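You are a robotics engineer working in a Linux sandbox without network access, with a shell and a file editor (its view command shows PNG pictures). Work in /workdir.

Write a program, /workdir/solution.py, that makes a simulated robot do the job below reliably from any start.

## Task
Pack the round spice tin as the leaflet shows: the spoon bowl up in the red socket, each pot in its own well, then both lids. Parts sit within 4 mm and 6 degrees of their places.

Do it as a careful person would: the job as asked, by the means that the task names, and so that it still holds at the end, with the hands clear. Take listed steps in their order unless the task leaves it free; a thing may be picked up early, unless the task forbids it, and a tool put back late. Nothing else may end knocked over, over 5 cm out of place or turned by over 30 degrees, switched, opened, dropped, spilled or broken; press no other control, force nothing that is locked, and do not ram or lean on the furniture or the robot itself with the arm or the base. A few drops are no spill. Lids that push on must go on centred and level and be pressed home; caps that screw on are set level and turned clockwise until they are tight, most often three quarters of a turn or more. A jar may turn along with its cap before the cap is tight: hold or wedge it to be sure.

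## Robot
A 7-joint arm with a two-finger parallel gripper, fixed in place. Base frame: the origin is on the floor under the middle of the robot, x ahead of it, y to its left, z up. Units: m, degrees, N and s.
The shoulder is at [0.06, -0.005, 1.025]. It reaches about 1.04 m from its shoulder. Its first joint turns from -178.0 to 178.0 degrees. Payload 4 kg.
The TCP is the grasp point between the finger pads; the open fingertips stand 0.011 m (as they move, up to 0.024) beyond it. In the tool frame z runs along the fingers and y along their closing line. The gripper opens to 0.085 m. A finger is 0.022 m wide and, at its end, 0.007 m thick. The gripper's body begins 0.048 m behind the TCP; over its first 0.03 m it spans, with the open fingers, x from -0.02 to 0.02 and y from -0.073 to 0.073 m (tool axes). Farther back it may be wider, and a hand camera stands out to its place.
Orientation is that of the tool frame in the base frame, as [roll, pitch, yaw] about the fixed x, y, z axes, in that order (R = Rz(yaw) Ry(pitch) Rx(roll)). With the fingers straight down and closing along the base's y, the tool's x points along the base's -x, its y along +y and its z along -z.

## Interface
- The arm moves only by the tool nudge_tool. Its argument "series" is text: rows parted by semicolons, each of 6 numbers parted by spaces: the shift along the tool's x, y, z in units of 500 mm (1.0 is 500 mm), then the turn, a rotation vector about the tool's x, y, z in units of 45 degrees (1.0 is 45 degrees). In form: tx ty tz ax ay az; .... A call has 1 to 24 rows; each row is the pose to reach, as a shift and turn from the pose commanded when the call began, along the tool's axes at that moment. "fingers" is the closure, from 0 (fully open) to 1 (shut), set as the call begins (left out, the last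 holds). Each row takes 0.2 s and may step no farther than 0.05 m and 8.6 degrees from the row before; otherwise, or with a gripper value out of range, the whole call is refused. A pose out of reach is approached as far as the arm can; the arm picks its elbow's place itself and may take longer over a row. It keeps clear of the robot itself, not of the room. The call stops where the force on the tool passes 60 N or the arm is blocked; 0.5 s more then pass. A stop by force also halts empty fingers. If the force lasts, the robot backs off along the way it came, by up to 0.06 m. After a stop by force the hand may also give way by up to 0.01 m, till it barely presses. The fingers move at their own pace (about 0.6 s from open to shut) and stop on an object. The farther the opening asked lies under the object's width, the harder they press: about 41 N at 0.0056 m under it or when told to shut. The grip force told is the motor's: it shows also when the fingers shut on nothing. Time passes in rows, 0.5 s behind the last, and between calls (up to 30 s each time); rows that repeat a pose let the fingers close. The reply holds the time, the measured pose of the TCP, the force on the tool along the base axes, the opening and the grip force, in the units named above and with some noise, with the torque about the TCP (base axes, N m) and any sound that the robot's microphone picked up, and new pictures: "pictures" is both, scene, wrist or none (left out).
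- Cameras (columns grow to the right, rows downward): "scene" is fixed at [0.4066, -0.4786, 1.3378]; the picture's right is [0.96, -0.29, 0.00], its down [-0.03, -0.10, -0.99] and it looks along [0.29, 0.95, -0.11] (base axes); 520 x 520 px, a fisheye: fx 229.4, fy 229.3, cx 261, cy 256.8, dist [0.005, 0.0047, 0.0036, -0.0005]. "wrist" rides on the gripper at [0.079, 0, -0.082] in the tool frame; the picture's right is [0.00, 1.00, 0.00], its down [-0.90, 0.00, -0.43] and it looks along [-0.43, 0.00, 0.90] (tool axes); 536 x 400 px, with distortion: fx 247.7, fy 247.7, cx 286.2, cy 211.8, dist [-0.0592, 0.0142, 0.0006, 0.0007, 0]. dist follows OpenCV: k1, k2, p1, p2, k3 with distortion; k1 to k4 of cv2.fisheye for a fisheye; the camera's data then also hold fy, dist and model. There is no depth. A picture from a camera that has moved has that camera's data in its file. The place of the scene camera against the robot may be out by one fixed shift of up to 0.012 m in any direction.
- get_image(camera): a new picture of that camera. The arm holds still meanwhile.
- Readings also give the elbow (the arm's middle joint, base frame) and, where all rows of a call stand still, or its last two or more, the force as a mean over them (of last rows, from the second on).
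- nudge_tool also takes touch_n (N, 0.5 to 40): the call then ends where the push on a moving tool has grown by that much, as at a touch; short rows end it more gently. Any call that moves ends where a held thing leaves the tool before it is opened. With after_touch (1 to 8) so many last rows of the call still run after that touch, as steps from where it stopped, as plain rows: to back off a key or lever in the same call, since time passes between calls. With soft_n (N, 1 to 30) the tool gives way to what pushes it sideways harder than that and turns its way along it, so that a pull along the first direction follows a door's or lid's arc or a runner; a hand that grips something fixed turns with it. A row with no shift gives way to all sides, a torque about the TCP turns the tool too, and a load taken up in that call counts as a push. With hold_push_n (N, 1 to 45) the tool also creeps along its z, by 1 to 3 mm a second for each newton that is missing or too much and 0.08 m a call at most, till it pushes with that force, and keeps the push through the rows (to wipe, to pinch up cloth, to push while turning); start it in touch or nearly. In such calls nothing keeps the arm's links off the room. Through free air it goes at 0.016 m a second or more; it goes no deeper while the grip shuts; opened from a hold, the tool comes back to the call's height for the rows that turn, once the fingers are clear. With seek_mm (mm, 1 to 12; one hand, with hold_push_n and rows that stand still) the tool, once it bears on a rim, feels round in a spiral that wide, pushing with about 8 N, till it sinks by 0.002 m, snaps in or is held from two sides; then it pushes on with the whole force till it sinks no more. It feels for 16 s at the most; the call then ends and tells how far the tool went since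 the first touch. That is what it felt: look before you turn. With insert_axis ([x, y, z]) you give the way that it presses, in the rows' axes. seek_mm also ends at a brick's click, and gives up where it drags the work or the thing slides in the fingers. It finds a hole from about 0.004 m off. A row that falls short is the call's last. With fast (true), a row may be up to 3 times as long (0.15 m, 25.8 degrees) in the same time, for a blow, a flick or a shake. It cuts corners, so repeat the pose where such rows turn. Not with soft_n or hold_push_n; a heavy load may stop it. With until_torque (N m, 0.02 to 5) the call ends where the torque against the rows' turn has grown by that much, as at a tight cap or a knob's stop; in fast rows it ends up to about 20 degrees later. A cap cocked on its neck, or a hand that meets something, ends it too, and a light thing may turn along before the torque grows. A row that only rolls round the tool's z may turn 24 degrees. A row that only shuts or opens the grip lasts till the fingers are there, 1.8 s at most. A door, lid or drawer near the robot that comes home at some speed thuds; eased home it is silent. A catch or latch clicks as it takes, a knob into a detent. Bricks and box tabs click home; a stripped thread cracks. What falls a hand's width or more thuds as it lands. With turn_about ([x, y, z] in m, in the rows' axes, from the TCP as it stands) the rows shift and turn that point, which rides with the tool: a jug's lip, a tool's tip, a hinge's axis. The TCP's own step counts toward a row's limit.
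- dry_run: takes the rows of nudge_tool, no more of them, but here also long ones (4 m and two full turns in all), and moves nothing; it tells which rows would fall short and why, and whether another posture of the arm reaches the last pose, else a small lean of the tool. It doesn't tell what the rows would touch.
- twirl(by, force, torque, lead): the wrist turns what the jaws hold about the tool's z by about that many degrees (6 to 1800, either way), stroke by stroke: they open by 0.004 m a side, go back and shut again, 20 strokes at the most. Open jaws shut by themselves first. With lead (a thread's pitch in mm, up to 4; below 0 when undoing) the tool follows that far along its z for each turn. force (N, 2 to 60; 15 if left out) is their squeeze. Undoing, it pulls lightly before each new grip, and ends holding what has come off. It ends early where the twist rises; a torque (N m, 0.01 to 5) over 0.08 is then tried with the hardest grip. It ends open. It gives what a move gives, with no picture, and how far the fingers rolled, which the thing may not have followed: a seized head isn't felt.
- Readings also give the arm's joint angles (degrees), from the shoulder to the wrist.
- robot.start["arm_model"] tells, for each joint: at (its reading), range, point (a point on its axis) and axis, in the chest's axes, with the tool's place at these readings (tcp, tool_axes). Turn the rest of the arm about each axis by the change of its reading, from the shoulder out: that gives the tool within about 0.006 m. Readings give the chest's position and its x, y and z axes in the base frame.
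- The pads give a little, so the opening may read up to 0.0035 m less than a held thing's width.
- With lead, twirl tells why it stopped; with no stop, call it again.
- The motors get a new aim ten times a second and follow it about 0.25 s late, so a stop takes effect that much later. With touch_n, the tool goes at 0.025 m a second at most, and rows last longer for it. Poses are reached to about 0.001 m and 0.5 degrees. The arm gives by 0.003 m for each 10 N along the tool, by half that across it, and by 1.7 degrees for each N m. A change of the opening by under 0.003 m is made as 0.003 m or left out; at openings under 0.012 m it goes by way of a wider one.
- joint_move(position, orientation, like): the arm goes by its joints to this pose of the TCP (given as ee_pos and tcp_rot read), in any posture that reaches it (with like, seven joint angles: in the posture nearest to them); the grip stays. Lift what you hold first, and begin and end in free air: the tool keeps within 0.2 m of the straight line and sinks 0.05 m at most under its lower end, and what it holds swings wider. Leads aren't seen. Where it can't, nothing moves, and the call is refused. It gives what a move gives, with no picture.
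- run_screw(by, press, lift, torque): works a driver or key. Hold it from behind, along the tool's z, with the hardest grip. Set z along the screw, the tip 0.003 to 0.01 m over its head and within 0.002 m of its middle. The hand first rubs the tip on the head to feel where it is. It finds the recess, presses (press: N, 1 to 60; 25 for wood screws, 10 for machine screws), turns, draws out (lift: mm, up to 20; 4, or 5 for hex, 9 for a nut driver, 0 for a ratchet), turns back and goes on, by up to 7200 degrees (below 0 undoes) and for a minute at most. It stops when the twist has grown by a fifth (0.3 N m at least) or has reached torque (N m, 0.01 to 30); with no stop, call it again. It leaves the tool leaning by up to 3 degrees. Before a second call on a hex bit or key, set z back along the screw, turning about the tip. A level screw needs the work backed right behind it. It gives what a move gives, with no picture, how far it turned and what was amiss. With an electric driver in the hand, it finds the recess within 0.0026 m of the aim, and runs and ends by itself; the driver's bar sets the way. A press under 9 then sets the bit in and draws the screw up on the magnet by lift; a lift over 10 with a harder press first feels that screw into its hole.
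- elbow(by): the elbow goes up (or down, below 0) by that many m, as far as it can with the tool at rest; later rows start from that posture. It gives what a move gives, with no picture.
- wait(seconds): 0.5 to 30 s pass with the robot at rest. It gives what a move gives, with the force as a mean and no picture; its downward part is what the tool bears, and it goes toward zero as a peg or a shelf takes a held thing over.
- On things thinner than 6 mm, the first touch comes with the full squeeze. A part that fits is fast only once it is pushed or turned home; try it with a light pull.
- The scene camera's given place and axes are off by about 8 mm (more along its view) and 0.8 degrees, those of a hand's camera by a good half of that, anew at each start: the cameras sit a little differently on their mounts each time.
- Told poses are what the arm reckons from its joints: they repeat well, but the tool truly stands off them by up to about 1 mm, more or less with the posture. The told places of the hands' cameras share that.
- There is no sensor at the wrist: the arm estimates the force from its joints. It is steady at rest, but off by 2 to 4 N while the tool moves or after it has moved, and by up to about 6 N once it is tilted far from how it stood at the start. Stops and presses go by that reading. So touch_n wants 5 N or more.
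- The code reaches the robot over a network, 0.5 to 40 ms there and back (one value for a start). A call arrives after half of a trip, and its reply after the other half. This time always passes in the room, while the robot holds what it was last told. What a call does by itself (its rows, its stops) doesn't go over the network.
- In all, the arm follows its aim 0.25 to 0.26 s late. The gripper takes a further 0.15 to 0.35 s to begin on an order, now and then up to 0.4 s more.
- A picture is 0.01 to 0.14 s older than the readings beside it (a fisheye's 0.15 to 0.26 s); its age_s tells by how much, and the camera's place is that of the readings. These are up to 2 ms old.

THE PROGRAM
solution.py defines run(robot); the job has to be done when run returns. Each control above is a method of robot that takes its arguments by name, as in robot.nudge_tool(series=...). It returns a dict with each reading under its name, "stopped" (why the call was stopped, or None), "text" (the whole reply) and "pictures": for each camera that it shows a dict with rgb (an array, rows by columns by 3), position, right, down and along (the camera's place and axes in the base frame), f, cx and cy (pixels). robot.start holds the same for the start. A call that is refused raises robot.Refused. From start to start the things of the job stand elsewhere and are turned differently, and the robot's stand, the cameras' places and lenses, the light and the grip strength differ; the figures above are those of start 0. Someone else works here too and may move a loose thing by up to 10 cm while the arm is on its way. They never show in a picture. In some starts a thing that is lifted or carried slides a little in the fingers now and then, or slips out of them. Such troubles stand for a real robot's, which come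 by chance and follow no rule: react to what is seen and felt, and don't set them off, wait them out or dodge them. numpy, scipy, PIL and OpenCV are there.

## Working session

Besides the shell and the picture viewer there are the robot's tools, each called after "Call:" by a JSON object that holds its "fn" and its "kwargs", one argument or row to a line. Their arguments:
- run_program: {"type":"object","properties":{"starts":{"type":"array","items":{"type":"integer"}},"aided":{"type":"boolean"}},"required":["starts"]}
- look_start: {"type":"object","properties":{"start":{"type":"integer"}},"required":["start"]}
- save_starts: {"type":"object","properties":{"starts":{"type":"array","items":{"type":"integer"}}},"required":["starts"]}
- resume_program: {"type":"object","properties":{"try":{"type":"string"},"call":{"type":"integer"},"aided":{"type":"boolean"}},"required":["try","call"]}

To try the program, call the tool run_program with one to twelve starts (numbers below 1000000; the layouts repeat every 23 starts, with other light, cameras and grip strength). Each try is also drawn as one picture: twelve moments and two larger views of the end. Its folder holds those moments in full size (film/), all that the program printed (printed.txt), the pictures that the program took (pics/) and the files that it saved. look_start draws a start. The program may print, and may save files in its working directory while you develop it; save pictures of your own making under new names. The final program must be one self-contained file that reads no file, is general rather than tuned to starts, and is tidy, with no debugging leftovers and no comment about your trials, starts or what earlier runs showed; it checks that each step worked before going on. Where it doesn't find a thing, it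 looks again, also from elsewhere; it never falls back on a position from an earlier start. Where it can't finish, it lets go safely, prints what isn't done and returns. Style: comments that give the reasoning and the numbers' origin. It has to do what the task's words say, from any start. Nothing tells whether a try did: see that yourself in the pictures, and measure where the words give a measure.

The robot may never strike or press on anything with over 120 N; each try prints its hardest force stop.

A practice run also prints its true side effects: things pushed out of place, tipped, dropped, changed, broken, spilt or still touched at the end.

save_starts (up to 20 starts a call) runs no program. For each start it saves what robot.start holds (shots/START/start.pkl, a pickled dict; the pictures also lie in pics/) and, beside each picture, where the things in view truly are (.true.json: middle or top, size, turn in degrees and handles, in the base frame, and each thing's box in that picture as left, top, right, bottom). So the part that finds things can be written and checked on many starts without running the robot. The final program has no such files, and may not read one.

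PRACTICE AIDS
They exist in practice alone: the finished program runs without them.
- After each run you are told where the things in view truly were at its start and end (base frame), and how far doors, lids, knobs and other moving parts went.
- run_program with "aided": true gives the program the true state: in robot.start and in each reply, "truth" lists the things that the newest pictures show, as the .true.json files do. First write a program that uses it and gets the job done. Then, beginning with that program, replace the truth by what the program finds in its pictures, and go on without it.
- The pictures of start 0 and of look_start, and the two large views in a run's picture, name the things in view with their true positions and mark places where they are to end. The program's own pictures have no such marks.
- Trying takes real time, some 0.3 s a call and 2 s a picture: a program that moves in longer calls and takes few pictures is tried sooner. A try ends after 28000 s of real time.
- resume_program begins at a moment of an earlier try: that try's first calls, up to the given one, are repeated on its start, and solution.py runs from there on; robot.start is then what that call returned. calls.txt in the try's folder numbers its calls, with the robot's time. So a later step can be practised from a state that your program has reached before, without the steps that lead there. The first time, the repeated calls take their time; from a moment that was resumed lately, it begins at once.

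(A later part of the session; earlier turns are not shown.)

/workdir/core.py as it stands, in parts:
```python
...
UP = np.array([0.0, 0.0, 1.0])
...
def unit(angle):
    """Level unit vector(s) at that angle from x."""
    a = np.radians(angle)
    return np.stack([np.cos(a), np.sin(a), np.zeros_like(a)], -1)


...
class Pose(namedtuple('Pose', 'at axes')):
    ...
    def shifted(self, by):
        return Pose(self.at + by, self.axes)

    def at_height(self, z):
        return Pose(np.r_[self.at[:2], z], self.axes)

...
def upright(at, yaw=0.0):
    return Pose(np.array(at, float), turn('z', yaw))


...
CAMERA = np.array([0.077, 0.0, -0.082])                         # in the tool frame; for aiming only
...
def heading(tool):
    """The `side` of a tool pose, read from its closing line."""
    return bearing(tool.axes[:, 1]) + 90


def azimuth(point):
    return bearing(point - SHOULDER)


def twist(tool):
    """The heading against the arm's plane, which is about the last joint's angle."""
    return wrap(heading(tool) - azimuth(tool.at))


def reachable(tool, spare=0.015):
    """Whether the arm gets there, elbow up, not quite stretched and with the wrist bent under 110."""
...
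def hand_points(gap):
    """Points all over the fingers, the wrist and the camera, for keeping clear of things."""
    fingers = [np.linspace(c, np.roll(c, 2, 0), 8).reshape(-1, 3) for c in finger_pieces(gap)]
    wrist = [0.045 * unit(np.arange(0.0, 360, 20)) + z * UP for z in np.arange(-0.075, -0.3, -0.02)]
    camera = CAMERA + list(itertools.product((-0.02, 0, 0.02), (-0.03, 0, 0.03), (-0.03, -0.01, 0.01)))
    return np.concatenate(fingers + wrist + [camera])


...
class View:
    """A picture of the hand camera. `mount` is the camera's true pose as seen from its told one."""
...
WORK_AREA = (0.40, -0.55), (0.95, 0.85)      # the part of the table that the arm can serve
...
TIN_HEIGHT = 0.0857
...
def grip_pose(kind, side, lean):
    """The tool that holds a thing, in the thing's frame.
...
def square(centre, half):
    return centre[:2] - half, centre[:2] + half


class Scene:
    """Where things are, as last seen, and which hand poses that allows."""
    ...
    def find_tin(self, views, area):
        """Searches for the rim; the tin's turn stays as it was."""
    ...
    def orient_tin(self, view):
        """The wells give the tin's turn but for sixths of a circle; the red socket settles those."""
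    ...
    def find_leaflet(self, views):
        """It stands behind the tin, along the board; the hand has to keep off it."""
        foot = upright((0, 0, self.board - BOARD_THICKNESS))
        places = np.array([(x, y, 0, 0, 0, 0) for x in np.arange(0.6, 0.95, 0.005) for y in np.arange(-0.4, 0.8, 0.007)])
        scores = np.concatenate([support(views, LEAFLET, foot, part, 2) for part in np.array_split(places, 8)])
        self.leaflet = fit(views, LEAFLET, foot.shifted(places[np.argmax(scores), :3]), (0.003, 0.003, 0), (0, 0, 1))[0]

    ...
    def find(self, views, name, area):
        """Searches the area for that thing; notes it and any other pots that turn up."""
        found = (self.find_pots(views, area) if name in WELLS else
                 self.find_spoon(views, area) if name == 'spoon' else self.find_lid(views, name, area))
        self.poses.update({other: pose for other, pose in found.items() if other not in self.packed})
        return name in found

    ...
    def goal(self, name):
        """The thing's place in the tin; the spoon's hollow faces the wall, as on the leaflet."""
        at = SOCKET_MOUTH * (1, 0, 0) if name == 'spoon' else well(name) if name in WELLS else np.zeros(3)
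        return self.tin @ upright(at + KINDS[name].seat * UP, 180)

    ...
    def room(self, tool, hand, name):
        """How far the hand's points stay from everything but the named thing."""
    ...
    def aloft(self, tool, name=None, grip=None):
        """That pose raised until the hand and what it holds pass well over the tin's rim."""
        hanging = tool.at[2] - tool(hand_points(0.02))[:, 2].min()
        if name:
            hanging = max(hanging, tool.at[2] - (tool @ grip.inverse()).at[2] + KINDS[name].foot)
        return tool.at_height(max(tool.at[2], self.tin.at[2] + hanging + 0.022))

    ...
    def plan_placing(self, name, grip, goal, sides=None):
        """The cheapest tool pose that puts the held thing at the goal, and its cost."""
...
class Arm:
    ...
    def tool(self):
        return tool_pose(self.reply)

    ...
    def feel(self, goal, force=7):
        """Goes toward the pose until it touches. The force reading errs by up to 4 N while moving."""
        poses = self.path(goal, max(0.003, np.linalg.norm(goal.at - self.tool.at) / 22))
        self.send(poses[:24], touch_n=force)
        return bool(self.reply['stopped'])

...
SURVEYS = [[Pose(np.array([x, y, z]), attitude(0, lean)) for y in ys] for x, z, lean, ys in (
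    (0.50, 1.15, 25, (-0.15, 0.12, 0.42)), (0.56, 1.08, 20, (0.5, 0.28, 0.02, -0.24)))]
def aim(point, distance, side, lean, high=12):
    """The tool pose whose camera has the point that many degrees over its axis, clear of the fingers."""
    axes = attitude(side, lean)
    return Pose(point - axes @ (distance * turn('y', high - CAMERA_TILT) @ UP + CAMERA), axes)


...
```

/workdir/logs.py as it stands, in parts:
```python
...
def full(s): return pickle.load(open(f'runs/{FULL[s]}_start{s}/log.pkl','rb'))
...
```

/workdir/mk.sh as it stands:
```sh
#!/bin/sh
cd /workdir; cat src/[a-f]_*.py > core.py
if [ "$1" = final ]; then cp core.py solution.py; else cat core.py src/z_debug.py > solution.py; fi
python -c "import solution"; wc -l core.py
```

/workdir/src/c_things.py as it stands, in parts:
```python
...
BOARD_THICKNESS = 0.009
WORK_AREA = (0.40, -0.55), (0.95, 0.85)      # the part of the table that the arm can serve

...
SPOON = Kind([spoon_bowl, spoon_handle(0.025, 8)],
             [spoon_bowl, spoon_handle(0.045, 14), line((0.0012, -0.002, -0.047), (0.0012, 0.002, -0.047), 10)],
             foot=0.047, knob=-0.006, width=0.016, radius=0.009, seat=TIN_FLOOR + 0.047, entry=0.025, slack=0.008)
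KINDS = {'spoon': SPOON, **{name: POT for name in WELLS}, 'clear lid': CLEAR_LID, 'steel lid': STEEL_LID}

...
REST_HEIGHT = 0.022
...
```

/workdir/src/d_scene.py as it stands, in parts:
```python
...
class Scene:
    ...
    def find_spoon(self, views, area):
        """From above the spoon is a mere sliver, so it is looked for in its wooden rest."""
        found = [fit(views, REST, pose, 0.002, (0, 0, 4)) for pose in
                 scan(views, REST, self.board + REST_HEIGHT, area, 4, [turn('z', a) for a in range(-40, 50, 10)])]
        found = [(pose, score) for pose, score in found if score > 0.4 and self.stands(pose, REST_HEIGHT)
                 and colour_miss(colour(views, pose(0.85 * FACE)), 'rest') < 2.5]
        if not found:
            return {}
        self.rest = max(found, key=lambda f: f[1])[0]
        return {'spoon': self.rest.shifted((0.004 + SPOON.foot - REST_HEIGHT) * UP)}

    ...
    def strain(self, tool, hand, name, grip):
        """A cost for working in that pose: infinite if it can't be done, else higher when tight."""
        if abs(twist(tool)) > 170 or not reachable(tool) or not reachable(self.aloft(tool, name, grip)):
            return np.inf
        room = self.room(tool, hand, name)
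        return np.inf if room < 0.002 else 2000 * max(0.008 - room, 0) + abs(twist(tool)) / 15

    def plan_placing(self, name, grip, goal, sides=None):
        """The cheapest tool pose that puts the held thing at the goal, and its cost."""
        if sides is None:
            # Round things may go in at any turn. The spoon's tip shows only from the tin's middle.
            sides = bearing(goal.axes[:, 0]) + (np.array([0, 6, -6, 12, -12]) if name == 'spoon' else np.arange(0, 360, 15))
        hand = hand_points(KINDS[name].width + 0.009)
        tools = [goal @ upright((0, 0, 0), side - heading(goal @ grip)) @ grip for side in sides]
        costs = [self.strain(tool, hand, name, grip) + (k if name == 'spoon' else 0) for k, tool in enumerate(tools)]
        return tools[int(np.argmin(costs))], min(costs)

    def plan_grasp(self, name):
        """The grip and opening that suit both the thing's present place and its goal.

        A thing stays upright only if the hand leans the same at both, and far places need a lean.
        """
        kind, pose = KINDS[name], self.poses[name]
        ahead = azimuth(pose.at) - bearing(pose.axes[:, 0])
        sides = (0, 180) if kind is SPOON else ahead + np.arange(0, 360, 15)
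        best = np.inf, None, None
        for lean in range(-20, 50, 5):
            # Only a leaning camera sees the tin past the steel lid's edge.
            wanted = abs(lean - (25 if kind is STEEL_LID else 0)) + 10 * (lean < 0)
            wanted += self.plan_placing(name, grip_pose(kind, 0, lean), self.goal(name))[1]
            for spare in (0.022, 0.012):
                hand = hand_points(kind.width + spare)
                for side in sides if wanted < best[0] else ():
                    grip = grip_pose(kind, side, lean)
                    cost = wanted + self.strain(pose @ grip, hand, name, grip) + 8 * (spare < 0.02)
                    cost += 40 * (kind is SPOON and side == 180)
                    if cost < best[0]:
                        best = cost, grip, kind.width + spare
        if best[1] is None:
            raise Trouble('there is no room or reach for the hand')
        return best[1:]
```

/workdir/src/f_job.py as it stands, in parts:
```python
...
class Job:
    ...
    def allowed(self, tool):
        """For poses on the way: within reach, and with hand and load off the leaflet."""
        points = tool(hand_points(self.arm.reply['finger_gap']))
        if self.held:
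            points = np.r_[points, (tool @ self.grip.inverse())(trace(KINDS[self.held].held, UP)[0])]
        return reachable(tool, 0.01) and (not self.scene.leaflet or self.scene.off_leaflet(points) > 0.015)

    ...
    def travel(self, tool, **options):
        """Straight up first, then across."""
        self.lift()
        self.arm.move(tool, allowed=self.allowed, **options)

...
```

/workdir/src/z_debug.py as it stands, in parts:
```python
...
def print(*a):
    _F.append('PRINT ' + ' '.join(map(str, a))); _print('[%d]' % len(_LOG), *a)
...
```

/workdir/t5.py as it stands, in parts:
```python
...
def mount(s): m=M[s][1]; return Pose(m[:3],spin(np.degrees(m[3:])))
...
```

```bash
cd /workdir && cat src/e_arm.py src/f_job.py src/z_debug.py; cat t7.py logs.py
```

```text
# ------------------------------------------------------------------------------------------ moving

class Arm:
    """Moves to poses in the base frame. Every move starts from the measured pose and is checked."""

    def __init__(self, robot):
        self.robot, self.reply = robot, robot.start
        self.width = None       # of what the fingers hold

    @property
    def tool(self):
        return tool_pose(self.reply)

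    def unfold(self, tool):
        """Takes the elbow-up posture with a straight wrist, which `reachable` and `twist` assume."""
        self.reply = self.robot.joint_move(
            position=tool.at.tolist(), orientation=Rotation.from_matrix(tool.axes).as_euler('xyz', degrees=True).tolist(),
            like=[float(azimuth(tool.at)), 20, 0, 80, 0, 55, 0])

    def send(self, poses, gap=None, **options):
        steps = [self.tool.inverse() @ pose for pose in poses]
        series = ';'.join(' '.join('%.5f' % v for v in (*step.at / 0.5, *rotvec(step.axes) / 45)) for step in steps)
        if gap is not None:
            options['fingers'] = float(np.clip(1 - gap / OPEN, 0, 1))
        self.reply = self.robot.nudge_tool(series=series, **options)
        if self.width and self.reply['finger_gap'] < self.width - 0.007:
            self.width = None
            raise Trouble('it slipped out of the fingers')

    def path(self, goal, step, allowed=None):
        """Poses along the straight way; the hand turns the way round that its last joint allows.

        Those that aren't `allowed` are drawn in toward the robot, where there is reach and room.
        """
        start = self.tool
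        first, last = (azimuth(pose.at) + twist(pose) for pose in (start, goal))
        leaning = turn('z', -first) @ start.axes
        change = rotvec(turn('z', -last) @ goal.axes @ leaning.T)
        count = int(max(np.linalg.norm(goal.at - start.at) / step, np.hypot(np.linalg.norm(change), last - first) / 8)) + 1
        while True:
            poses = [start]
            for t in np.arange(1, count) / count:
                pose = Pose(start.at + t * (goal.at - start.at), turn('z', first + t * (last - first)) @ spin(t * change) @ leaning)
                for _ in range(30 if allowed else 0):
                    if not allowed(pose):
                        pose = pose.shifted(-0.005 * unit(azimuth(pose.at)))
                poses.append(pose)
            poses.append(goal)
            steps = [a.inverse() @ b for a, b in zip(poses, poses[1:])]
            if all(np.linalg.norm(s.at) < 0.048 and np.linalg.norm(rotvec(s.axes)) < 8.4 for s in steps):
                return poses[1:]
            if count > 100:
                raise Trouble('there is no way there')
            count += 1 + count // 4

    def move(self, goal, step=0.04, allowed=None, gap=None, picture=False):
        """A move through free air. A picture needs the arm at rest, so the last pose is repeated."""
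        for _ in range(5):      # long ways take several calls, and a pressed arm first springs back
            poses = self.path(goal, step, allowed)
            if len(poses) > 22:
                self.send(poses[:22], gap)
            else:
                self.send(poses + [goal] * (2 if picture else 1), gap, pictures='wrist' if picture else 'none')
            if self.reply['stopped']:
                raise Trouble('the arm was stopped: %s' % self.reply['stopped'])
            off = self.tool.inverse() @ goal
            if len(poses) <= 22 and np.linalg.norm(off.at) < 0.003 and np.linalg.norm(rotvec(off.axes)) < 1.5:
                return
        raise Trouble('the arm did not get there')

    def feel(self, goal, force=7):
        """Goes toward the pose until it touches. The force reading errs by up to 4 N while moving."""
        poses = self.path(goal, max(0.003, np.linalg.norm(goal.at - self.tool.at) / 22))
        self.send(poses[:24], touch_n=force)
        return bool(self.reply['stopped'])

    def fingers(self, gap):
        """They take up to 0.75 s to begin and 0.6 s to move."""
        self.width = None
        self.send([self.tool] * 5, gap)

    def grip(self, width):
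        self.fingers(0.0)
        if abs(self.reply['finger_gap'] - width) > 0.003:
            raise Trouble('the fingers closed to %.1f mm, not on its %.0f mm' % (1000 * self.reply['finger_gap'], 1000 * width))
        self.width = width


# ----------------------------------------------------------------------------------------- the job

# Looks over the table, 0.36 m above it, with the camera straight down; and from elsewhere.
SURVEYS = [[Pose(np.array([x, y, z]), attitude(0, lean)) for y in ys] for x, z, lean, ys in (
    (0.50, 1.15, 25, (-0.15, 0.12, 0.42)), (0.56, 1.08, 20, (0.5, 0.28, 0.02, -0.24)))]


def aim(point, distance, side, lean, high=12):
    """The tool pose whose camera has the point that many degrees over its axis, clear of the fingers."""
    axes = attitude(side, lean)
    return Pose(point - axes @ (distance * turn('y', high - CAMERA_TILT) @ UP + CAMERA), axes)


class Job:
    def __init__(self, robot):
        self.arm, self.scene = Arm(robot), Scene()
        self.mount, self.white = upright((0, 0, 0)), None
        self.held = self.grip = None        # the thing in the hand, and the tool's pose in its frame

    # ------------------------------------------------------------------------------------- looking

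    def allowed(self, tool):
        """For poses on the way: within reach, and with hand and load off the leaflet."""
        points = tool(hand_points(self.arm.reply['finger_gap']))
        if self.held:
            points = np.r_[points, (tool @ self.grip.inverse())(trace(KINDS[self.held].held, UP)[0])]
        return reachable(tool, 0.01) and (not self.scene.leaflet or self.scene.off_leaflet(points) > 0.015)

    def lift(self):
        if self.scene.tin:
            high = self.scene.aloft(self.arm.tool, self.held, self.grip)
            if high.at[2] > self.arm.tool.at[2] + 0.005:
                self.arm.move(high, step=0.02, allowed=lambda tool: reachable(tool, 0.005))

    def travel(self, tool, **options):
        """Straight up first, then across."""
        self.lift()
        self.arm.move(tool, allowed=self.allowed, **options)

    def view(self):
        view = View(self.arm.reply, self.mount, self.white)
        self.white = view.white
        return view

    def look_from(self, tool):
        tool = self.scene.aloft(tool, self.held, self.grip) if self.scene.tin else tool
        for _ in range(40):
            if not self.allowed(tool):
                tool = tool.shifted(-0.005 * unit(azimuth(tool.at)))
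        self.travel(tool, gap=None if self.held else OPEN, picture=True)
        return self.view()

    def look_down(self, point, side=0):
        """From 0.24 m straight above the point; a held thing keeps the hand's lean."""
        side += azimuth(point)
        if not self.held:
            return self.look_from(aim(point, 0.24, side, CAMERA_TILT - 12))
        axes = turn('z', side - heading(self.arm.tool)) @ self.arm.tool.axes
        return self.without_load(self.look_from(Pose(point + 0.28 * UP - axes @ CAMERA - 0.03 * unit(side), axes)))

    def without_load(self, view):
        if self.held in (None, 'clear lid'):
            return view
        return view.variant(seen=~view.covered((view.tool @ self.grip.inverse())(trace(KINDS[self.held].held, UP)[0])))

    def prepare(self):
        """Calibrates the camera and finds everything."""
        scene = self.scene
        self.arm.unfold(SURVEYS[0][1])
        replies = []
        for tool in (SURVEYS[0][k] for k in (1, 0, 2)):
            self.look_from(tool)
            replies.append(self.arm.reply)
        # The mount shows only when the hand turns and leans, so it circles the table's middle.
        middle = np.array([0.58, 0.12, scene.board])
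        for side, lean in ((0, 50), (80, 35), (150, 0), (70, 0), (0, 0), (-80, 35), (-140, 0)):
            self.look_from(aim(middle, 0.33, side, lean))
            replies.append(self.arm.reply)
        self.mount, meetings = calibrate([View(reply, self.mount, self.white) for reply in replies])
        if meetings < 100:
            raise Trouble('the hand camera could not be calibrated')
        views = [View(reply, self.mount, self.white) for reply in replies[:3]]
        scene.find_leaflet(views)
        scene.find_tin(views, WORK_AREA)
        self.locate_tin()
        scene.board = scene.tin.at[2] - TIN_HEIGHT
        for name in ('spoon', 'red', 'clear lid', 'steel lid'):
            scene.find(views, name, WORK_AREA)

    def locate_tin(self):
        """Measures the tin's place and turn from straight above it; gives that view."""
        scene = self.scene
        for attempt, side in enumerate((0, 0, 60, -60, 0, 90)):
            if scene.tin:
                was = scene.tin.at
                view = self.look_down(was - 0.07 * UP, side)
                if scene.find_tin([view], square(was, 0.13)):
                    if level(scene.tin.at - was) < 0.02 and scene.orient_tin(view):
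                        return view
                    continue
            if not self.held:
                scene.find_tin([self.look_from(tool) for tool in SURVEYS[attempt % 2]], WORK_AREA)
        raise Trouble('the tin was not found')

    def locate(self, name):
        """Finds a thing where it was, else near there, else anywhere; gives a view from above it."""
        scene = self.scene
        for attempt in range(4):
            for _ in range(2):
                if name not in scene.poses:
                    break
                was = scene.poses[name].at
                view = self.look_down(was)
                if not scene.find([view], name, square(was, 0.13)):
                    del scene.poses[name]
                elif level(scene.poses[name].at - was) < 0.03:
                    return view
            scene.find([self.look_from(tool) for tool in SURVEYS[attempt % 2]], name, WORK_AREA)
        raise Trouble('it was not found')

    def follow_load(self, view):
        """Measures how the held thing sits in the fingers, in which it may have slid or turned."""
        kind, pose = KINDS[self.held], view.tool @ self.grip.inverse()
        pose = pose @ upright((0, 0, 0), 0 if kind is SPOON else heading(view.tool) - bearing(pose.axes[:, 0]))
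        if kind is SPOON:
            pose, score = fit([view.brass()], kind.held, pose, (0, 0.001, 0.002), (4, 4, 0), blurs=(2, 1, 1, 1, 0, 0, 0, 0))
        else:
            # One picture shows depth and tilt less well than the grasp did, unless they have changed.
            still, score = fit([view], kind.held, pose, (0.001, 0.0005, 0), blurs=(1, 0, 0, 0, 0))
            slid, better = fit([view], kind.held, pose, (0.002, 0.001, 0.003), (2, 5, 0))
            pose, score = (slid, better) if better > score + 0.05 else (still, score)
        if score > 0.28:
            self.grip = pose.inverse() @ view.tool
        return score > 0.28

    # -------------------------------------------------------------------------------------- acting

    def pick(self, name):
        scene, kind = self.scene, KINDS[name]
        above = self.locate(name)
        grip, gap = scene.plan_grasp(name)
        tool = scene.poses[name] @ grip
        self.travel(scene.aloft(tool, name, grip), gap=gap)
        # A last look with the fingertips just over the knob: it may have been moved meanwhile.
        self.arm.move(tool.shifted(0.03 * UP), step=0.025, picture=True)
        if not scene.confirm([above, self.view()], name):
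            raise Trouble('it was not where it had been seen')
        pose = scene.poses[name]
        tool = pose @ grip
        self.arm.move(tool.shifted(0.022 * UP))
        self.arm.feel(tool, 10)
        if np.linalg.norm(self.arm.tool.at - tool.at) > 0.004:
            raise Trouble('the fingers met something on the way down')
        self.arm.grip(kind.width)
        held = self.arm.tool.inverse() @ pose
        self.held, self.grip = name, Pose(held.at * (1, 0, 1), held.axes).inverse()     # the pads centre it
        scene.homes[name] = scene.poses.pop(name)
        self.lift()

    def line_up(self, name):
        """Brings the held thing over its place, with both seen in one picture; gives the tool's goal."""
        scene, side = self.scene, None
        for _ in range(4):
            tool, cost = scene.plan_placing(name, self.grip, scene.goal(name))
            if cost == np.inf:
                raise Trouble('there is no room or reach for the hand')
            over = scene.aloft(tool, name, self.grip)
            if name == 'steel lid':     # it hides the tin, so look from a little short of it
                over = over.shifted(-0.06 * unit(heading(over)))
            self.travel(over, picture=True)
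            view = self.view()
            self.follow_load(view)
            if not scene.follow_tin(self.without_load(view), 0 if name == 'steel lid' else 0.001):
                self.locate_tin()
                continue
            tool, cost = scene.plan_placing(name, self.grip, scene.goal(name), [heading(tool)])
            if cost < np.inf:
                return tool
        raise Trouble('it could not be lined up')

    def place(self, name):
        scene, kind = self.scene, KINDS[name]
        # If it catches on an edge it is lifted, lined up afresh, and tried a little to the side.
        for aside in ((0, 0), (0, 0), (0.0015, 0), (-0.0015, 0), (0, 0.0015), (0, -0.0015)):
            tool = self.line_up(name)
            self.arm.move(scene.aloft(tool, name, self.grip))
            self.arm.feel(tool.shifted((kind.entry + 0.007) * UP), 10)
            if kind is SPOON:       # its tip swings easily, and shows best just over the socket
                self.arm.move(self.arm.tool, picture=True)
                view = self.view()
                if not (self.follow_load(view) and scene.follow_tin(view)):
                    continue
                tool = scene.plan_placing(name, self.grip, scene.goal(name), [heading(tool)])[0]
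            tool = tool.shifted(np.r_[aside, 0])
            if self.arm.tool.at[2] > tool.at[2] + kind.entry + 0.015:
                continue
            self.arm.move(tool.shifted((kind.entry + 0.005) * UP), step=0.01)
            self.arm.feel(tool.shifted(-0.006 * UP))
            if self.arm.tool.at[2] < tool.at[2] + kind.slack:
                if kind is STEEL_LID:
                    self.press()
                return self.let_go()
        raise Trouble('it would not go in')

    def press(self):
        """Push fits take up to 45 N; with the 7 N of the first touch this gives that."""
        self.arm.feel(self.arm.tool.shifted(-0.025 * UP), 40)

    def let_go(self):
        name = self.held
        self.scene.poses[name] = self.arm.tool @ self.grip.inverse()
        self.held = self.grip = None
        self.arm.fingers(KINDS[name].width + 0.009)
        self.lift()

    def in_place(self, name, view):
        """Whether the view shows the thing seated where it belongs; notes where it shows it."""
        kind, goal = KINDS[name], self.scene.goal(name)
        if kind is SPOON:       # the socket holds the handle; the bowl sways by 3 mm
            pose, score = fit([view.brass()], kind.outline, goal, (0.002, 0.002, 0), (0, 0, 8))
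            good = score > 0.35 and level(pose.at - goal.at) < 0.006
        else:
            pose, score = fit([view], kind.outline, goal, (0.0015, 0.0015, 0.002))
            good = score > 0.3 and level(pose.at - goal.at) < 0.003 and abs(pose.at[2] - goal.at[2]) < 0.006
        if good:
            self.scene.poses[name] = pose
        return good

    def check(self, name):
        scene = self.scene
        if name == 'spoon':
            view = self.look_from(self.arm.tool)
            scene.follow_tin(view)
        elif name == 'steel lid':
            view = self.look_down(scene.tin.at - 0.07 * UP)
        else:
            view = self.locate_tin()
        if not self.in_place(name, view):
            raise Trouble('it does not sit in its place')

    def recover(self):
        """Leaves the hand empty and high; what it still holds goes back where it was taken from."""
        if self.held and self.arm.width:
            tool, cost = self.scene.plan_placing(self.held, self.grip, self.scene.homes[self.held])
            if cost < np.inf:
                self.travel(self.scene.aloft(tool, self.held, self.grip))
                self.arm.feel(tool.shifted(-0.006 * UP))
                return self.let_go()
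        if self.held:
            self.scene.poses[self.held] = self.scene.homes[self.held]
        self.held = self.grip = None
        self.arm.fingers(max(self.arm.reply['finger_gap'], 0.024))
        self.lift()

    def pack(self, name):
        for attempt in range(8):
            try:
                self.pick(name)
                self.place(name)
                self.check(name)
                return self.scene.packed.append(name)
            except Trouble as trouble:
                print('%s: %s' % (name, trouble))
                self.recover()
        raise Trouble('%s could not be packed' % name)


def run(robot):
    job = Job(robot)
    try:
        job.prepare()
        for name in STEPS:
            job.pack(name)
    except Trouble as trouble:
        print('Stopped: %s. Not done: %s.' % (trouble, ', '.join(n for n in STEPS if n not in job.scene.packed)))
    else:
        print('The tin is packed and closed.')


# ---- development wrapper (not part of the final program)
import pickle as _pk, traceback as _tb, time as _time
_TN = {'spoon': 'brass spice spoon', 'clear lid': 'clear inner lid', 'steel lid': 'steel tin lid', 'tin': 'round spice tin', **{c: c + ' spice pot' for c in WELLS}}
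_LOG, _T, _F = [], {}, []
class _Rob:
    def __init__(s, r): s.r = r; s.start = r.start; s.Refused = r.Refused
    def __getattr__(s, k):
        def f(**kw):
            rep = getattr(s.r, k)(**kw)
            import inspect
            where = '>'.join(fr.function for fr in inspect.stack(0)[1:9][::-1] if fr.function not in ('w', 'run', '_run', 'send', '<listcomp>'))
            keep = dict(rep)
            if rep.get('pictures'): keep['pictures'] = {c: {**p, 'rgb': cv2.imencode('.png', np.asarray(p['rgb'], np.uint8), [16, 1])[1]} for c, p in rep['pictures'].items()}
            _LOG.append((k, kw, keep, where))
            _T.update({t['name']: t for t in rep.get('truth', [])})
            _F.append('%d %s t%.1f %s gap%.1f F%s %s %s %s' % (len(_LOG), where, rep.get('time_s', 0), rep.get('ee_pos'), 1000 * rep.get('finger_gap', 0), rep.get('force'), rep.get('stopped') or '', rep.get('sound', ''), 'PIC' if rep.get('pictures') else ''))
            return rep
        return f
def _err(name, pose, foot):
    t = _T.get(_TN[name])
    if not t or 'foot_top_z' not in t: return ''
    mid = pose((0, 0, t['size'][2] / 2 - foot))
    return '%s tilt %.0f/%d' % (np.round((mid - t['centre']) * 1000, 1), pose.tilt, t['tilt'])
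def _watch(cls, fn, after):
    old = getattr(cls, fn)
    def w(self, *a, **k):
        r = old(self, *a, **k); _F.append('   %s %s' % (fn, after(self, r, *a))); return r
    setattr(cls, fn, w)
_watch(Scene, 'confirm', lambda s, r, v, n: '%s %s %s' % (n, r, _err(n, s.poses[n], KINDS[n].foot)))
_watch(Scene, 'find', lambda s, r, v, n, a: '%s %s %s' % (n, r, _err(n, s.poses[n], KINDS[n].foot) if n in s.poses else ''))
_watch(Scene, 'follow_tin', lambda s, r, *a: '%s %s' % (r, _err('tin', s.tin, TIN_HEIGHT)))
_watch(Scene, 'orient_tin', lambda s, r, *a: '%s %s yaw %.1f/%s' % (r, _err('tin', s.tin, TIN_HEIGHT), wrap(bearing(s.tin.axes[:, 0]) + 90), _T.get(_TN['tin'], {}).get('yaw')))
_watch(Scene, 'plan_grasp', lambda s, r, n: '%s lean %.0f twist %.0f gap %.3f' % (n, 180 - r[0].tilt, twist(s.poses[n] @ r[0]), r[1]))
_watch(Job, 'follow_load', lambda s, r, v: '%s %s %s' % (s.held, r, _err(s.held, v.tool @ s.grip.inverse(), KINDS[s.held].foot)))
_watch(Job, 'in_place', lambda s, r, n, v: '%s %s %s' % (n, r, _err(n, s.scene.poses[n], KINDS[n].foot) if n in s.scene.poses else ''))
_fit = fit
def fit(views, outline, pose, *a, **k):
    r = _fit(views, outline, pose, *a, **k)
    import sys
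    who = sys._getframe(1).f_code.co_name
    if who in ('confirm', 'follow_tin', 'orient_tin', 'follow_load', 'in_place'):
        _F.append('      fit %s %.2f %s %s' % (who, r[1], np.round((pose.inverse() @ r[0]).at * 1000, 1), np.round(rotvec((pose.inverse() @ r[0]).axes), 1)))
    return r
_print = print
def print(*a):
    _F.append('PRINT ' + ' '.join(map(str, a))); _print('[%d]' % len(_LOG), *a)
_run = run
def run(robot):
    try: _run(_Rob(robot))
    except Exception: print(_tb.format_exc()[-900:])
    finally:
        if not getattr(robot, 'replay', False):
            _pk.dump(({k: v for k, v in robot.start.items() if k != 'pictures'}, _LOG), open('log.pkl', 'wb')); open('full.txt', 'w').write('\n'.join(_F) + '\n')
from t5 import *
for s in FULL:
    L=full(s); t0=time.time(); v0=View(L[1][1],mount(s)); V=[View(r,mount(s),v0.white) for n,r in L[:3]]; T={}
    for n,r in L[:3]: T.update(tr(r))
    sc=Scene(); sc.find_leaflet(V); sc.find_tin(V,WORK_AREA); v=View(L[3][1],mount(s),v0.white); a=sc.find_tin([v],square(sc.tin.at,0.13)); b=sc.orient_tin(v)
    sc.board=sc.tin.at[2]-TIN_HEIGHT
    for n in ('spoon','red','clear lid','steel lid'): sc.find(V,n,WORK_AREA)
    TN={'spoon': 'spoon rest', 'clear lid': 'clear inner lid', 'steel lid': 'steel tin lid', **{c: c + ' spice pot' for c in WELLS}}
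    print(s,a,b,'yaw %.1f'%wrap(bearing(sc.tin.axes[:,0])+90),T['round spice tin']['yaw'],'board %.4f'%sc.board,'leaf',(sc.leaflet.at-T['long blue board']['centre'])[:2],'errs',[round(1000*float(level(sc.poses[n].at-T[TN[n]]['centre'])),1) if n in sc.poses else None for n in STEPS],round(time.time()-t0,1))
    t0=time.time(); out=''
    for n in STEPS:
        g,gap=sc.plan_grasp(n); tl,c=sc.plan_placing(n,g,sc.goal(n))
        out+=' %s L%.0f t%.0f>%.0f c%.0f|'%(n[:3],180-g.tilt,twist(sc.poses[n]@g),twist(tl),c); sc.poses[n]=sc.goal(n)
    print('   ',out,round(time.time()-t0,1))
import pickle,numpy as np
from scipy.spatial.transform import Rotation as Rot
FULL={0:'008',**{s:'009' for s in (1,2,3,4,5,6,8,9,11,16)}}
def full(s): return pickle.load(open(f'runs/{FULL[s]}_start{s}/log.pkl','rb'))
def tr(r): return {t['name']:t for t in r.get('truth',[])}
def tool(r): return np.array(r['ee_pos']),Rot.from_euler('xyz',r['tcp_rot'],degrees=True).as_matrix()
```

```bash
cd /workdir && python - <<'E'
import re
p='src/d_scene.py'; s=open(p).read()
s=s.replace("""        hand = hand_points(KINDS[name].width + 0.009)
        tools = [goal @ upright((0, 0, 0), side - heading(goal @ grip)) @ grip for side in sides]
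""","""        hand = hand_points(KINDS[name].width + 0.009)
        tools = [goal @ upright((0, 0, SPOON_DROP * (name == 'spoon')), side - heading(goal @ grip)) @ grip for side in sides]
""")
s=s.replace("""        return {'spoon': self.rest.shifted((0.004 + SPOON.foot - REST_HEIGHT) * UP)}""","""        return {'spoon': self.rest.at_height(self.board + 0.004 + SPOON.foot)}""")
open(p,'w').write(s)
p='src/c_things.py'; s=open(p).read()
s=s.replace("entry=0.025, slack=0.008)\n","entry=0.020, slack=0.004)\nSPOON_DROP = 0.005      # let go this far over the socket's floor, as the knuckles would then meet the rim\n")
s=s.replace("WORK_AREA = (0.40, -0.55), (0.95, 0.85)","WORK_AREA = (0.38, -0.55), (0.92, 0.85)")
open(p,'w').write(s)
p='src/f_job.py'; s=open(p).read()
s=s.replace("""            self.arm.feel(tool.shifted(-0.006 * UP))
            if self.arm.tool.at[2] < tool.at[2] + kind.slack:""","""            self.arm.feel(tool if kind is SPOON else tool.shifted(-0.006 * UP))
            if self.arm.tool.at[2] < tool.at[2] + kind.slack:""")
open(p,'w').write(s)
E
./mk.sh; cat t5.py | head -20; python t7.py
```

```text
1056 core.py
from logs import *
from core import *
import time,dev
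M=pickle.load(open('m2.pkl','rb'))
def mount(s): m=M[s][1]; return Pose(m[:3],spin(np.degrees(m[3:])))
np.set_printoptions(precision=2,suppress=True,linewidth=200)
if __name__=='__main__':
  for s in FULL:
    L=full(s); t0=time.time(); v0=View(L[1][1],mount(s)); V=[View(r,mount(s),v0.white) for n,r in L[:3]]; T={}
    for n,r in L[:3]: T.update(tr(r))
    def near(p):
        k=min(T,key=lambda k:level(p.at-T[k]['centre'])); return '%s %.1f'%(k[:6],level(p.at-T[k]['centre'])*1000)
    print('==',s)
    for nm,ol,z,n,tu in (('tin',RIM,0.8747,3,None),('clear',CLEAR_TOP[:1],0.791,3,None),('steel',STEEL_TOP[:1],0.7995,3,None),('rest',REST,0.811,5,[turn('z',a) for a in range(0,90,10)])):
        out=nm
        for p in scan(V,ol,z,WORK_AREA,n,*([tu] if tu else [])):
            full_ol={'clear':CLEAR_TOP,'steel':STEEL_TOP}.get(nm,ol)
            q,sc=fit(V,full_ol,p,0.002,(0,0,4) if tu else (0,0,0)); out+=' | %s dz%.0f %.2f'%(near(q),(q.at[2]-z)*1000,sc)
            if tu: out+=' c%.1f'%colour_miss(colour(V,q(FACE*0.85)),'rest')
        print(out)
0 True True yaw -90.0 -90.0 board 0.7880 leaf [0.12 0.2 ] errs [2.0, 0.9, 1.2, 1.3, 0.9, 1.3, 1.1, 1.7, 1.1, 1.4] 2.4Traceback (most recent call last):
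  File "/workdir/t7.py", line 12, in <module>
    g,gap=sc.plan_grasp(n); tl,c=sc.plan_placing(n,g,sc.goal(n))
          ~~~~~~~~~~~~~^^^
  File "/workdir/core.py", line 688, in plan_grasp
    raise Trouble('there is no room or reach for the hand')
core.Trouble: there is no room or reach for the hand
```

```bash
cd /workdir && cat > t9.py <<'E'
from t5 import *
s=0
L=full(s); v0=View(L[1][1],mount(s)); V=[View(r,mount(s),v0.white) for n,r in L[:3]]
sc=Scene(); sc.find_leaflet(V); sc.find_tin(V,WORK_AREA); v=View(L[3][1],mount(s),v0.white); a=sc.find_tin([v],square(sc.tin.at,0.13)); b=sc.orient_tin(v)
sc.board=sc.tin.at[2]-TIN_HEIGHT
for n in ('spoon','red','clear lid','steel lid'): sc.find(V,n,WORK_AREA)
print(sc.tin, sc.poses['spoon'], sc.leaflet)
for lean in range(-20,30,5):
    g=grip_pose(SPOON,0,lean); goal=sc.goal('spoon'); tl,c=sc.plan_placing('spoon',g,goal)
    hand=hand_points(0.025); pk=sc.poses['spoon']@g
    print(lean,'place',tl.at,c,twist(tl),reachable(tl),reachable(sc.aloft(tl,'spoon',g)),'%.4f'%sc.room(tl,hand,'spoon'),'| pick',pk.at,twist(pk),reachable(pk),reachable(sc.aloft(pk,'spoon',g)),'%.4f'%sc.room(pk,hand_points(0.038),'spoon'))
E
python t9.py
```

```text
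Pose(at=array([0.57, 0.12, 0.87]), axes=array([[-1., -0.,  0.],
       [ 0., -1.,  0.],
       [ 0.,  0.,  1.]])) Pose(at=array([ 0.62, -0.03,  0.84]), axes=array([[ 1.  ,  0.01,  0.  ],
       [-0.01,  1.  ,  0.  ],
       [ 0.  ,  0.  ,  1.  ]])) Pose(at=array([0.68, 0.34, 0.78]), axes=array([[ 1.,  0.,  0.],
       [-0.,  1.,  0.],
       [ 0.,  0.,  1.]]))
-20 place [0.5  0.12 0.87] inf -16.48815317503295 True True 0.0000 | pick [ 0.62 -0.03  0.86] 1.8321425490833008 True False 0.0234
-15 place [0.5  0.12 0.87] inf -16.52475234517786 True True 0.0000 | pick [ 0.62 -0.03  0.86] 1.8354723360173466 True True 0.0217
-10 place [0.5  0.12 0.87] inf -16.562381948381642 True True 0.0000 | pick [ 0.62 -0.03  0.86] 1.8388935105411122 True True 0.0198
-5 place [0.49 0.12 0.87] inf -16.6007662848848 True True 0.0008 | pick [ 0.62 -0.03  0.86] 1.8423808424850847 True True 0.0178
0 place [0.49 0.12 0.86] inf -16.63962027956771 True True 0.0015 | pick [ 0.62 -0.03  0.86] 1.8459083191524712 True True 0.0156
5 place [0.49 0.12 0.87] inf -16.678651398233796 True True 0.0000 | pick [ 0.62 -0.03  0.86] 1.849449324652511 True True 0.0145
10 place [0.49 0.12 0.87] inf -16.717561734698222 True True 0.0000 | pick [ 0.62 -0.03  0.86] 1.8529768326113185 True True 0.0132
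15 place [0.49 0.12 0.87] inf -16.75605025991655 True True 0.0000 | pick [ 0.62 -0.03  0.86] 1.8564636112847666 True True 0.0119
20 place [0.49 0.12 0.87] inf -16.79381521960758 True True 0.0000 | pick [ 0.62 -0.03  0.86] 1.8598824397293185 True True 0.0105
25 place [0.49 0.12 0.87] inf -16.830556661830826 True True 0.0000 | pick [ 0.61 -0.03  0.86] 1.8632063333093072 True True 0.0091
```

```bash
cd /workdir && python - <<'E'
p='src/d_scene.py'; s=open(p).read()
a=s.index("    def plan_placing("); b=s.index("    def plan_grasp(")
s=s[:a]+'''    def plan_placing(self, name, grip, goal, sides=range(0, 360, 15)):
        """The cheapest tool pose that puts the held thing at the goal, and its cost."""
        hand = hand_points(KINDS[name].width + 0.009)
        if name == 'spoon':
            # The knuckles come down on the rim just as the spoon meets the socket's floor, so it is let go
            # a little higher, as low as there is room. The socket is 25 mm deep and guides it from there.
            for drop in np.arange(0.004, 0.013, 0.001):
                tool = (goal @ grip).shifted(drop * UP)
                cost = self.strain(tool, hand, name, grip) + 4000 * drop
                if cost < np.inf:
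                    break
            return tool, cost
        tools = [goal @ upright((0, 0, 0), side - heading(goal @ grip)) @ grip for side in sides]    # it is round
        costs = [self.strain(tool, hand, name, grip) for tool in tools]
        return tools[int(np.argmin(costs))], min(costs)

'''+s[b:]
open(p,'w').write(s)
p='src/c_things.py'; s=open(p).read()
s=s.replace("SPOON_DROP = 0.005      # let go this far over the socket's floor, as the knuckles would then meet the rim\n","")
open(p,'w').write(s)
E
./mk.sh; python t7.py
```

```text
1061 core.py
0 True True yaw -90.0 -90.0 board 0.7880 leaf [0.12 0.2 ] errs [2.0, 0.9, 1.2, 1.3, 0.9, 1.3, 1.1, 1.7, 1.1, 1.4] 2.7
     spo L5 t2>-17 c57| red L0 t0>-40 c3| yel L0 t0>14 c1| whi L0 t0>1 c0| bro L5 t0>-98 c7| gre L0 t0>69 c5| ora L0 t0>18 c1| bla L0 t15>-49 c3| cle L10 t0>1 c0| ste L25 t0>1 c0| 4.9
1 True True yaw -94.1 -94.0 board 0.7884 leaf [0.12 0.2 ] errs [0.2, 0.8, 0.1, 0.4, 0.3, 0.0, 0.5, 0.4, 0.5, 0.6] 2.6
     spo L5 t6>-14 c56| red L0 t0>-35 c5| yel L0 t0>20 c4| whi L10 t0>7 c0| bro L15 t0>-78 c6| gre L0 t-15>76 c8| ora L5 t0>24 c9| bla L0 t0>-43 c6| cle L15 t0>7 c0| ste L25 t0>7 c0| 4.5
2 True True yaw 86.4 86.0 board 0.7887 leaf [0.12 0.2 ] errs [1.0, 1.6, 1.1, 1.3, 1.7, 1.4, 1.2, None, 1.4, 0.8] 2.5Traceback (most recent call last):
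  File "/workdir/t7.py", line 12, in <module>
    g,gap=sc.plan_grasp(n); tl,c=sc.plan_placing(n,g,sc.goal(n))
          ~~~~~~~~~~~~~^^^
  File "/workdir/core.py", line 676, in plan_grasp
    kind, pose = KINDS[name], self.poses[name]
                              ~~~~~~~~~~^^^^^^
KeyError: 'black'
```

Call:
{"fn": "run_program", "kwargs": {
  "starts": [0],
  "aided": true
}}

```text
start 0: the program ran to its end; ended at 17 s after 4 calls; force stops 0; side effects: none; picture: runs/010_start0/film.png
truly, at the start (base frame, m): round spice tin middle [0.568, 0.124, 0.832], turned -90.0 degrees; white spice pot middle [0.642, 0.279, 0.816], turned -90.0 degrees; yellow spice pot middle [0.518, -0.028, 0.816], turned -90.0 degrees; red spice pot middle [0.47, 0.366, 0.816], turned 100.0 degrees; green spice pot middle [0.494, 0.279, 0.816], turned -90.0 degrees; brown spice pot middle [0.638, 0.356, 0.816], turned -90.0 degrees; black spice pot middle [0.568, 0.274, 0.816], turned -90.0 degrees; orange spice pot middle [0.568, 0.351, 0.816], turned -90.0 degrees; brass spice spoon middle [0.618, -0.029, 0.822], turned -90.0 degrees; clear inner lid middle [0.568, 0.504, 0.798], turned -90.0 degrees; steel tin lid middle [0.564, -0.218, 0.807], turned -119.0 degrees; long blue board middle [0.568, 0.144, 0.784], turned -90.0 degrees; spoon rest middle [0.618, -0.028, 0.8], turned -90.0 degrees; spice leaflet middle [0.78, 0.34, 0.913], turned -90.0 degrees
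truly, at the end (base frame, m): round spice tin middle [0.568, 0.124, 0.832], turned -90.0 degrees; white spice pot middle [0.642, 0.279, 0.816], turned -90.0 degrees; yellow spice pot middle [0.518, -0.028, 0.816], turned -90.0 degrees; red spice pot middle [0.47, 0.366, 0.816], turned 100.0 degrees; green spice pot middle [0.494, 0.279, 0.816], turned -90.0 degrees; brown spice pot middle [0.638, 0.356, 0.816], turned -90.0 degrees; black spice pot middle [0.568, 0.274, 0.816], turned -90.0 degrees; orange spice pot middle [0.568, 0.351, 0.816], turned -90.0 degrees; brass spice spoon middle [0.618, -0.029, 0.822], turned -90.0 degrees; clear inner lid middle [0.568, 0.504, 0.798], turned -90.0 degrees; steel tin lid middle [0.564, -0.218, 0.807], turned -119.0 degrees; spice leaflet middle [0.78, 0.34, 0.913], turned -90.0 degrees
[4] Stopped: there is no way there. Not done: spoon, red, yellow, white, brown, green, orange, black, clear lid, steel lid.
```

```bash
cd /workdir && cat runs/010_start0/full.txt; cat > t10.py <<'E'
from core import *
np.set_printoptions(precision=3,suppress=True,linewidth=200)
middle = np.array([0.58, 0.12, 0.789])
for t in SURVEYS[0]+SURVEYS[1]: print(t.at,reachable(t,0.01),twist(t))
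for side, lean in ((0, 50), (80, 35), (150, 0), (70, 0), (0, 0), (-80, 35), (-140, 0)):
    t=aim(middle,0.33,side,lean); print(side,lean,t.at,reachable(t,0.01),twist(t), t(CAMERA))
E
python t10.py
```

```text
[ 0.5  -0.15  1.15] True 18.239400846651165
[0.5  0.12 1.15] True -15.85936626660569
[0.5  0.42 1.15] True -44.00653114371741
[0.56 0.5  1.08] False -45.28505127758382
[0.56 0.28 1.08] True -29.683140179123313
[0.56 0.02 1.08] True -2.862405226111747
[ 0.56 -0.24  1.08] True 25.173524524530166
0 50 [0.397 0.12  0.942] False -20.374861150985822 [0.383 0.12  1.054]
80 35 [ 0.556 -0.015  0.984] True 81.2047380357838 [0.559 0.    1.096]
150 0 [0.58  0.12  1.028] True 136.52199908621117 [0.514 0.158 1.11 ]
70 0 [0.58  0.12  1.028] True 56.5301881343494 [0.606 0.192 1.11 ]
0 0 [0.579 0.12  1.028] True -13.529681134048445 [0.656 0.12  1.11 ]
-80 35 [0.556 0.255 0.984] True -107.69680636762928 [0.559 0.24  1.096]
-140 0 [0.58  0.12  1.028] True -153.5415414660962 [0.521 0.071 1.11 ]cat: runs/010_start0/full.txt: No such file or directory
```

```bash
cd /workdir && ls runs/010_start0/ runs/009_start1; cat runs/010_start0/calls.txt; cat runs/010_start0/printed.txt; grep -n "calib" -A12 aided.py | head -60
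```

```text
runs/009_start1:
calls.txt
film
film.png
full.txt
log.pkl
pics
printed.txt
solution.py

runs/010_start0/:
calls.txt
film
film.png
pics
printed.txt
solution.py
1 8.9 s joint_move
2 10.0 s nudge_tool
3 12.5 s nudge_tool
4 16.6 s nudge_tool
[4] Stopped: there is no way there. Not done: spoon, red, yellow, white, brown, green, orange, black, clear lid, steel lid.
```

```bash
cd /workdir && python - <<'E'
p='src/z_debug.py'; s=open(p).read()
s=s.replace("if not getattr(robot, 'replay', False):","if getattr(robot, 'replay', False) is not True:")
open(p,'w').write(s)
p='src/e_arm.py'; s=open(p).read()
s=s.replace('''class Arm:
''','''def nearest(pose, allowed):
    """The pose, drawn in toward the robot or pushed out as little as it takes to be allowed."""
    out = unit(azimuth(pose.at))
    others = (pose.shifted(sign * far * out) for far in np.arange(0, 0.2, 0.005) for sign in (-1, 1))
    return next(filter(allowed, others), pose)


class Arm:
''')
s=s.replace('''                for _ in range(30 if allowed else 0):
                    if not allowed(pose):
                        pose = pose.shifted(-0.005 * unit(azimuth(pose.at)))
                poses.append(pose)
''','''                poses.append(nearest(pose, allowed) if allowed else pose)
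''')
s=s.replace('''        """Poses along the straight way; the hand turns the way round that its last joint allows.

        Those that aren't `allowed` are drawn in toward the robot, where there is reach and room.
        """''','''        """Poses along the straightest allowed way; the hand turns the way round that its last joint can."""''')
open(p,'w').write(s)
p='src/f_job.py'; s=open(p).read()
s=s.replace('''        for _ in range(40):
            if not self.allowed(tool):
                tool = tool.shifted(-0.005 * unit(azimuth(tool.at)))
        self.travel(tool, gap''','''        self.travel(nearest(tool, self.allowed), gap''')
s=s.replace("((0, 50), (80, 35)","((0, 40), (80, 35)")
open(p,'w').write(s)
E
./mk.sh; sed -i 's/((0, 50), (80/((0, 40), (80/' t10.py; python t10.py; python - <<'E'
from logs import *
np.set_printoptions(precision=3,suppress=True,linewidth=200)
for n,r in full(1)[:14]: print(n,r['ee_pos'],r['tcp_rot'],r['time_s'])
E
```

```text
1059 core.py
[ 0.5  -0.15  1.15] True 18.239400846651165
[0.5  0.12 1.15] True -15.85936626660569
[0.5  0.42 1.15] True -44.00653114371741
[0.56 0.5  1.08] False -45.28505127758382
[0.56 0.28 1.08] True -29.683140179123313
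[0.56 0.02 1.08] True -2.862405226111747
[ 0.56 -0.24  1.08] True 25.173524524530166
0 40 [0.426 0.12  0.972] True -18.85836605591777 [0.432 0.12  1.084]
80 35 [ 0.556 -0.015  0.984] True 81.2047380357838 [0.559 0.    1.096]
150 0 [0.58  0.12  1.028] True 136.52199908621117 [0.514 0.158 1.11 ]
70 0 [0.58  0.12  1.028] True 56.5301881343494 [0.606 0.192 1.11 ]
0 0 [0.579 0.12  1.028] True -13.529681134048445 [0.656 0.12  1.11 ]
-80 35 [0.556 0.255 0.984] True -107.69680636762928 [0.559 0.24  1.096]
-140 0 [0.58  0.12  1.028] True -153.5415414660962 [0.521 0.071 1.11 ]
survey [0.4985, -0.1505, 1.1506] [-179.9, -25.2, 0.0] 8.6
survey [0.4996, 0.1206, 1.1502] [179.8, -25.2, -0.1] 10.9
survey [0.4993, 0.4198, 1.1492] [179.8, -25.1, -0.1] 13.2
tin [0.5688, 0.0774, 0.9544] [179.8, -13.3, 0.0] 15.9
tin [0.6303, 0.0436, 0.9812] [179.9, -4.8, 99.7] 19.4
tin [0.628, 0.0796, 1.0227] [179.7, 4.9, 20.0] 22.4
tin [0.6356, 0.1103, 0.9808] [-179.7, -5.0, -110.3] 26.5
tin [0.5226, 0.1146, 0.9526] [-179.9, -35.2, -20.1] 29.8
spoon [0.7175, -0.0788, 0.9404] [179.7, -0.3, 0.0] 32.8
spoon [0.7177, -0.0791, 0.9008] [180.0, -0.2, 0.0] 33.9
spoon down [0.7219, -0.0797, 0.8608] [180.0, -0.2, 0.0] 35.6
spoon shut [0.722, -0.0797, 0.861] [180.0, -0.2, 0.0] 37.5
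spoon up [0.722, -0.0796, 0.961] [180.0, -0.2, 0.0] 39.8
spoon over [0.5495, 0.083, 0.9608] [179.9, -0.2, -4.1] 42.0
```

Call:
{"fn": "run_program", "kwargs": {
  "starts": [0],
  "aided": true
}}

```text
start 0: the program ran to its end; ended at 39 s after 14 calls; force stops 0; side effects: none; picture: runs/011_start0/film.png
truly, at the start (base frame, m): round spice tin middle [0.568, 0.124, 0.832], turned -90.0 degrees; white spice pot middle [0.642, 0.279, 0.816], turned -90.0 degrees; yellow spice pot middle [0.518, -0.028, 0.816], turned -90.0 degrees; red spice pot middle [0.47, 0.366, 0.816], turned 100.0 degrees; green spice pot middle [0.494, 0.279, 0.816], turned -90.0 degrees; brown spice pot middle [0.638, 0.356, 0.816], turned -90.0 degrees; black spice pot middle [0.568, 0.274, 0.816], turned -90.0 degrees; orange spice pot middle [0.568, 0.351, 0.816], turned -90.0 degrees; brass spice spoon middle [0.618, -0.029, 0.822], turned -90.0 degrees; clear inner lid middle [0.568, 0.504, 0.798], turned -90.0 degrees; steel tin lid middle [0.564, -0.218, 0.807], turned -119.0 degrees; long blue board middle [0.568, 0.144, 0.784], turned -90.0 degrees; spoon rest middle [0.618, -0.028, 0.8], turned -90.0 degrees; spice leaflet middle [0.78, 0.34, 0.913], turned -90.0 degrees
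truly, at the end (base frame, m): round spice tin middle [0.568, 0.124, 0.832], turned -90.0 degrees; white spice pot middle [0.642, 0.279, 0.816], turned -90.0 degrees; yellow spice pot middle [0.518, -0.028, 0.816], turned -90.0 degrees; red spice pot middle [0.47, 0.366, 0.816], turned 100.0 degrees; green spice pot middle [0.494, 0.279, 0.816], turned -90.0 degrees; brown spice pot middle [0.638, 0.356, 0.816], turned -90.0 degrees; black spice pot middle [0.568, 0.274, 0.816], turned -90.0 degrees; orange spice pot middle [0.568, 0.351, 0.816], turned -90.0 degrees; brass spice spoon middle [0.618, -0.029, 0.822], turned -90.0 degrees; clear inner lid middle [0.568, 0.504, 0.798], turned -90.0 degrees; steel tin lid middle [0.564, -0.218, 0.807], turned -119.0 degrees; long blue board middle [0.568, 0.144, 0.784], turned -90.0 degrees; spice leaflet middle [0.78, 0.34, 0.913], turned -90.0 degrees; spoon rest middle [0.618, -0.028, 0.8], turned -90.0 degrees; foil sachet middle [0.809, 0.06, 0.784], turned -99.0 degrees; tear strip middle [0.849, 0.053, 0.784], turned -99.0 degrees
[14] Stopped: the arm did not get there. Not done: spoon, red, yellow, white, brown, green, orange, black, clear lid, steel lid.
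```

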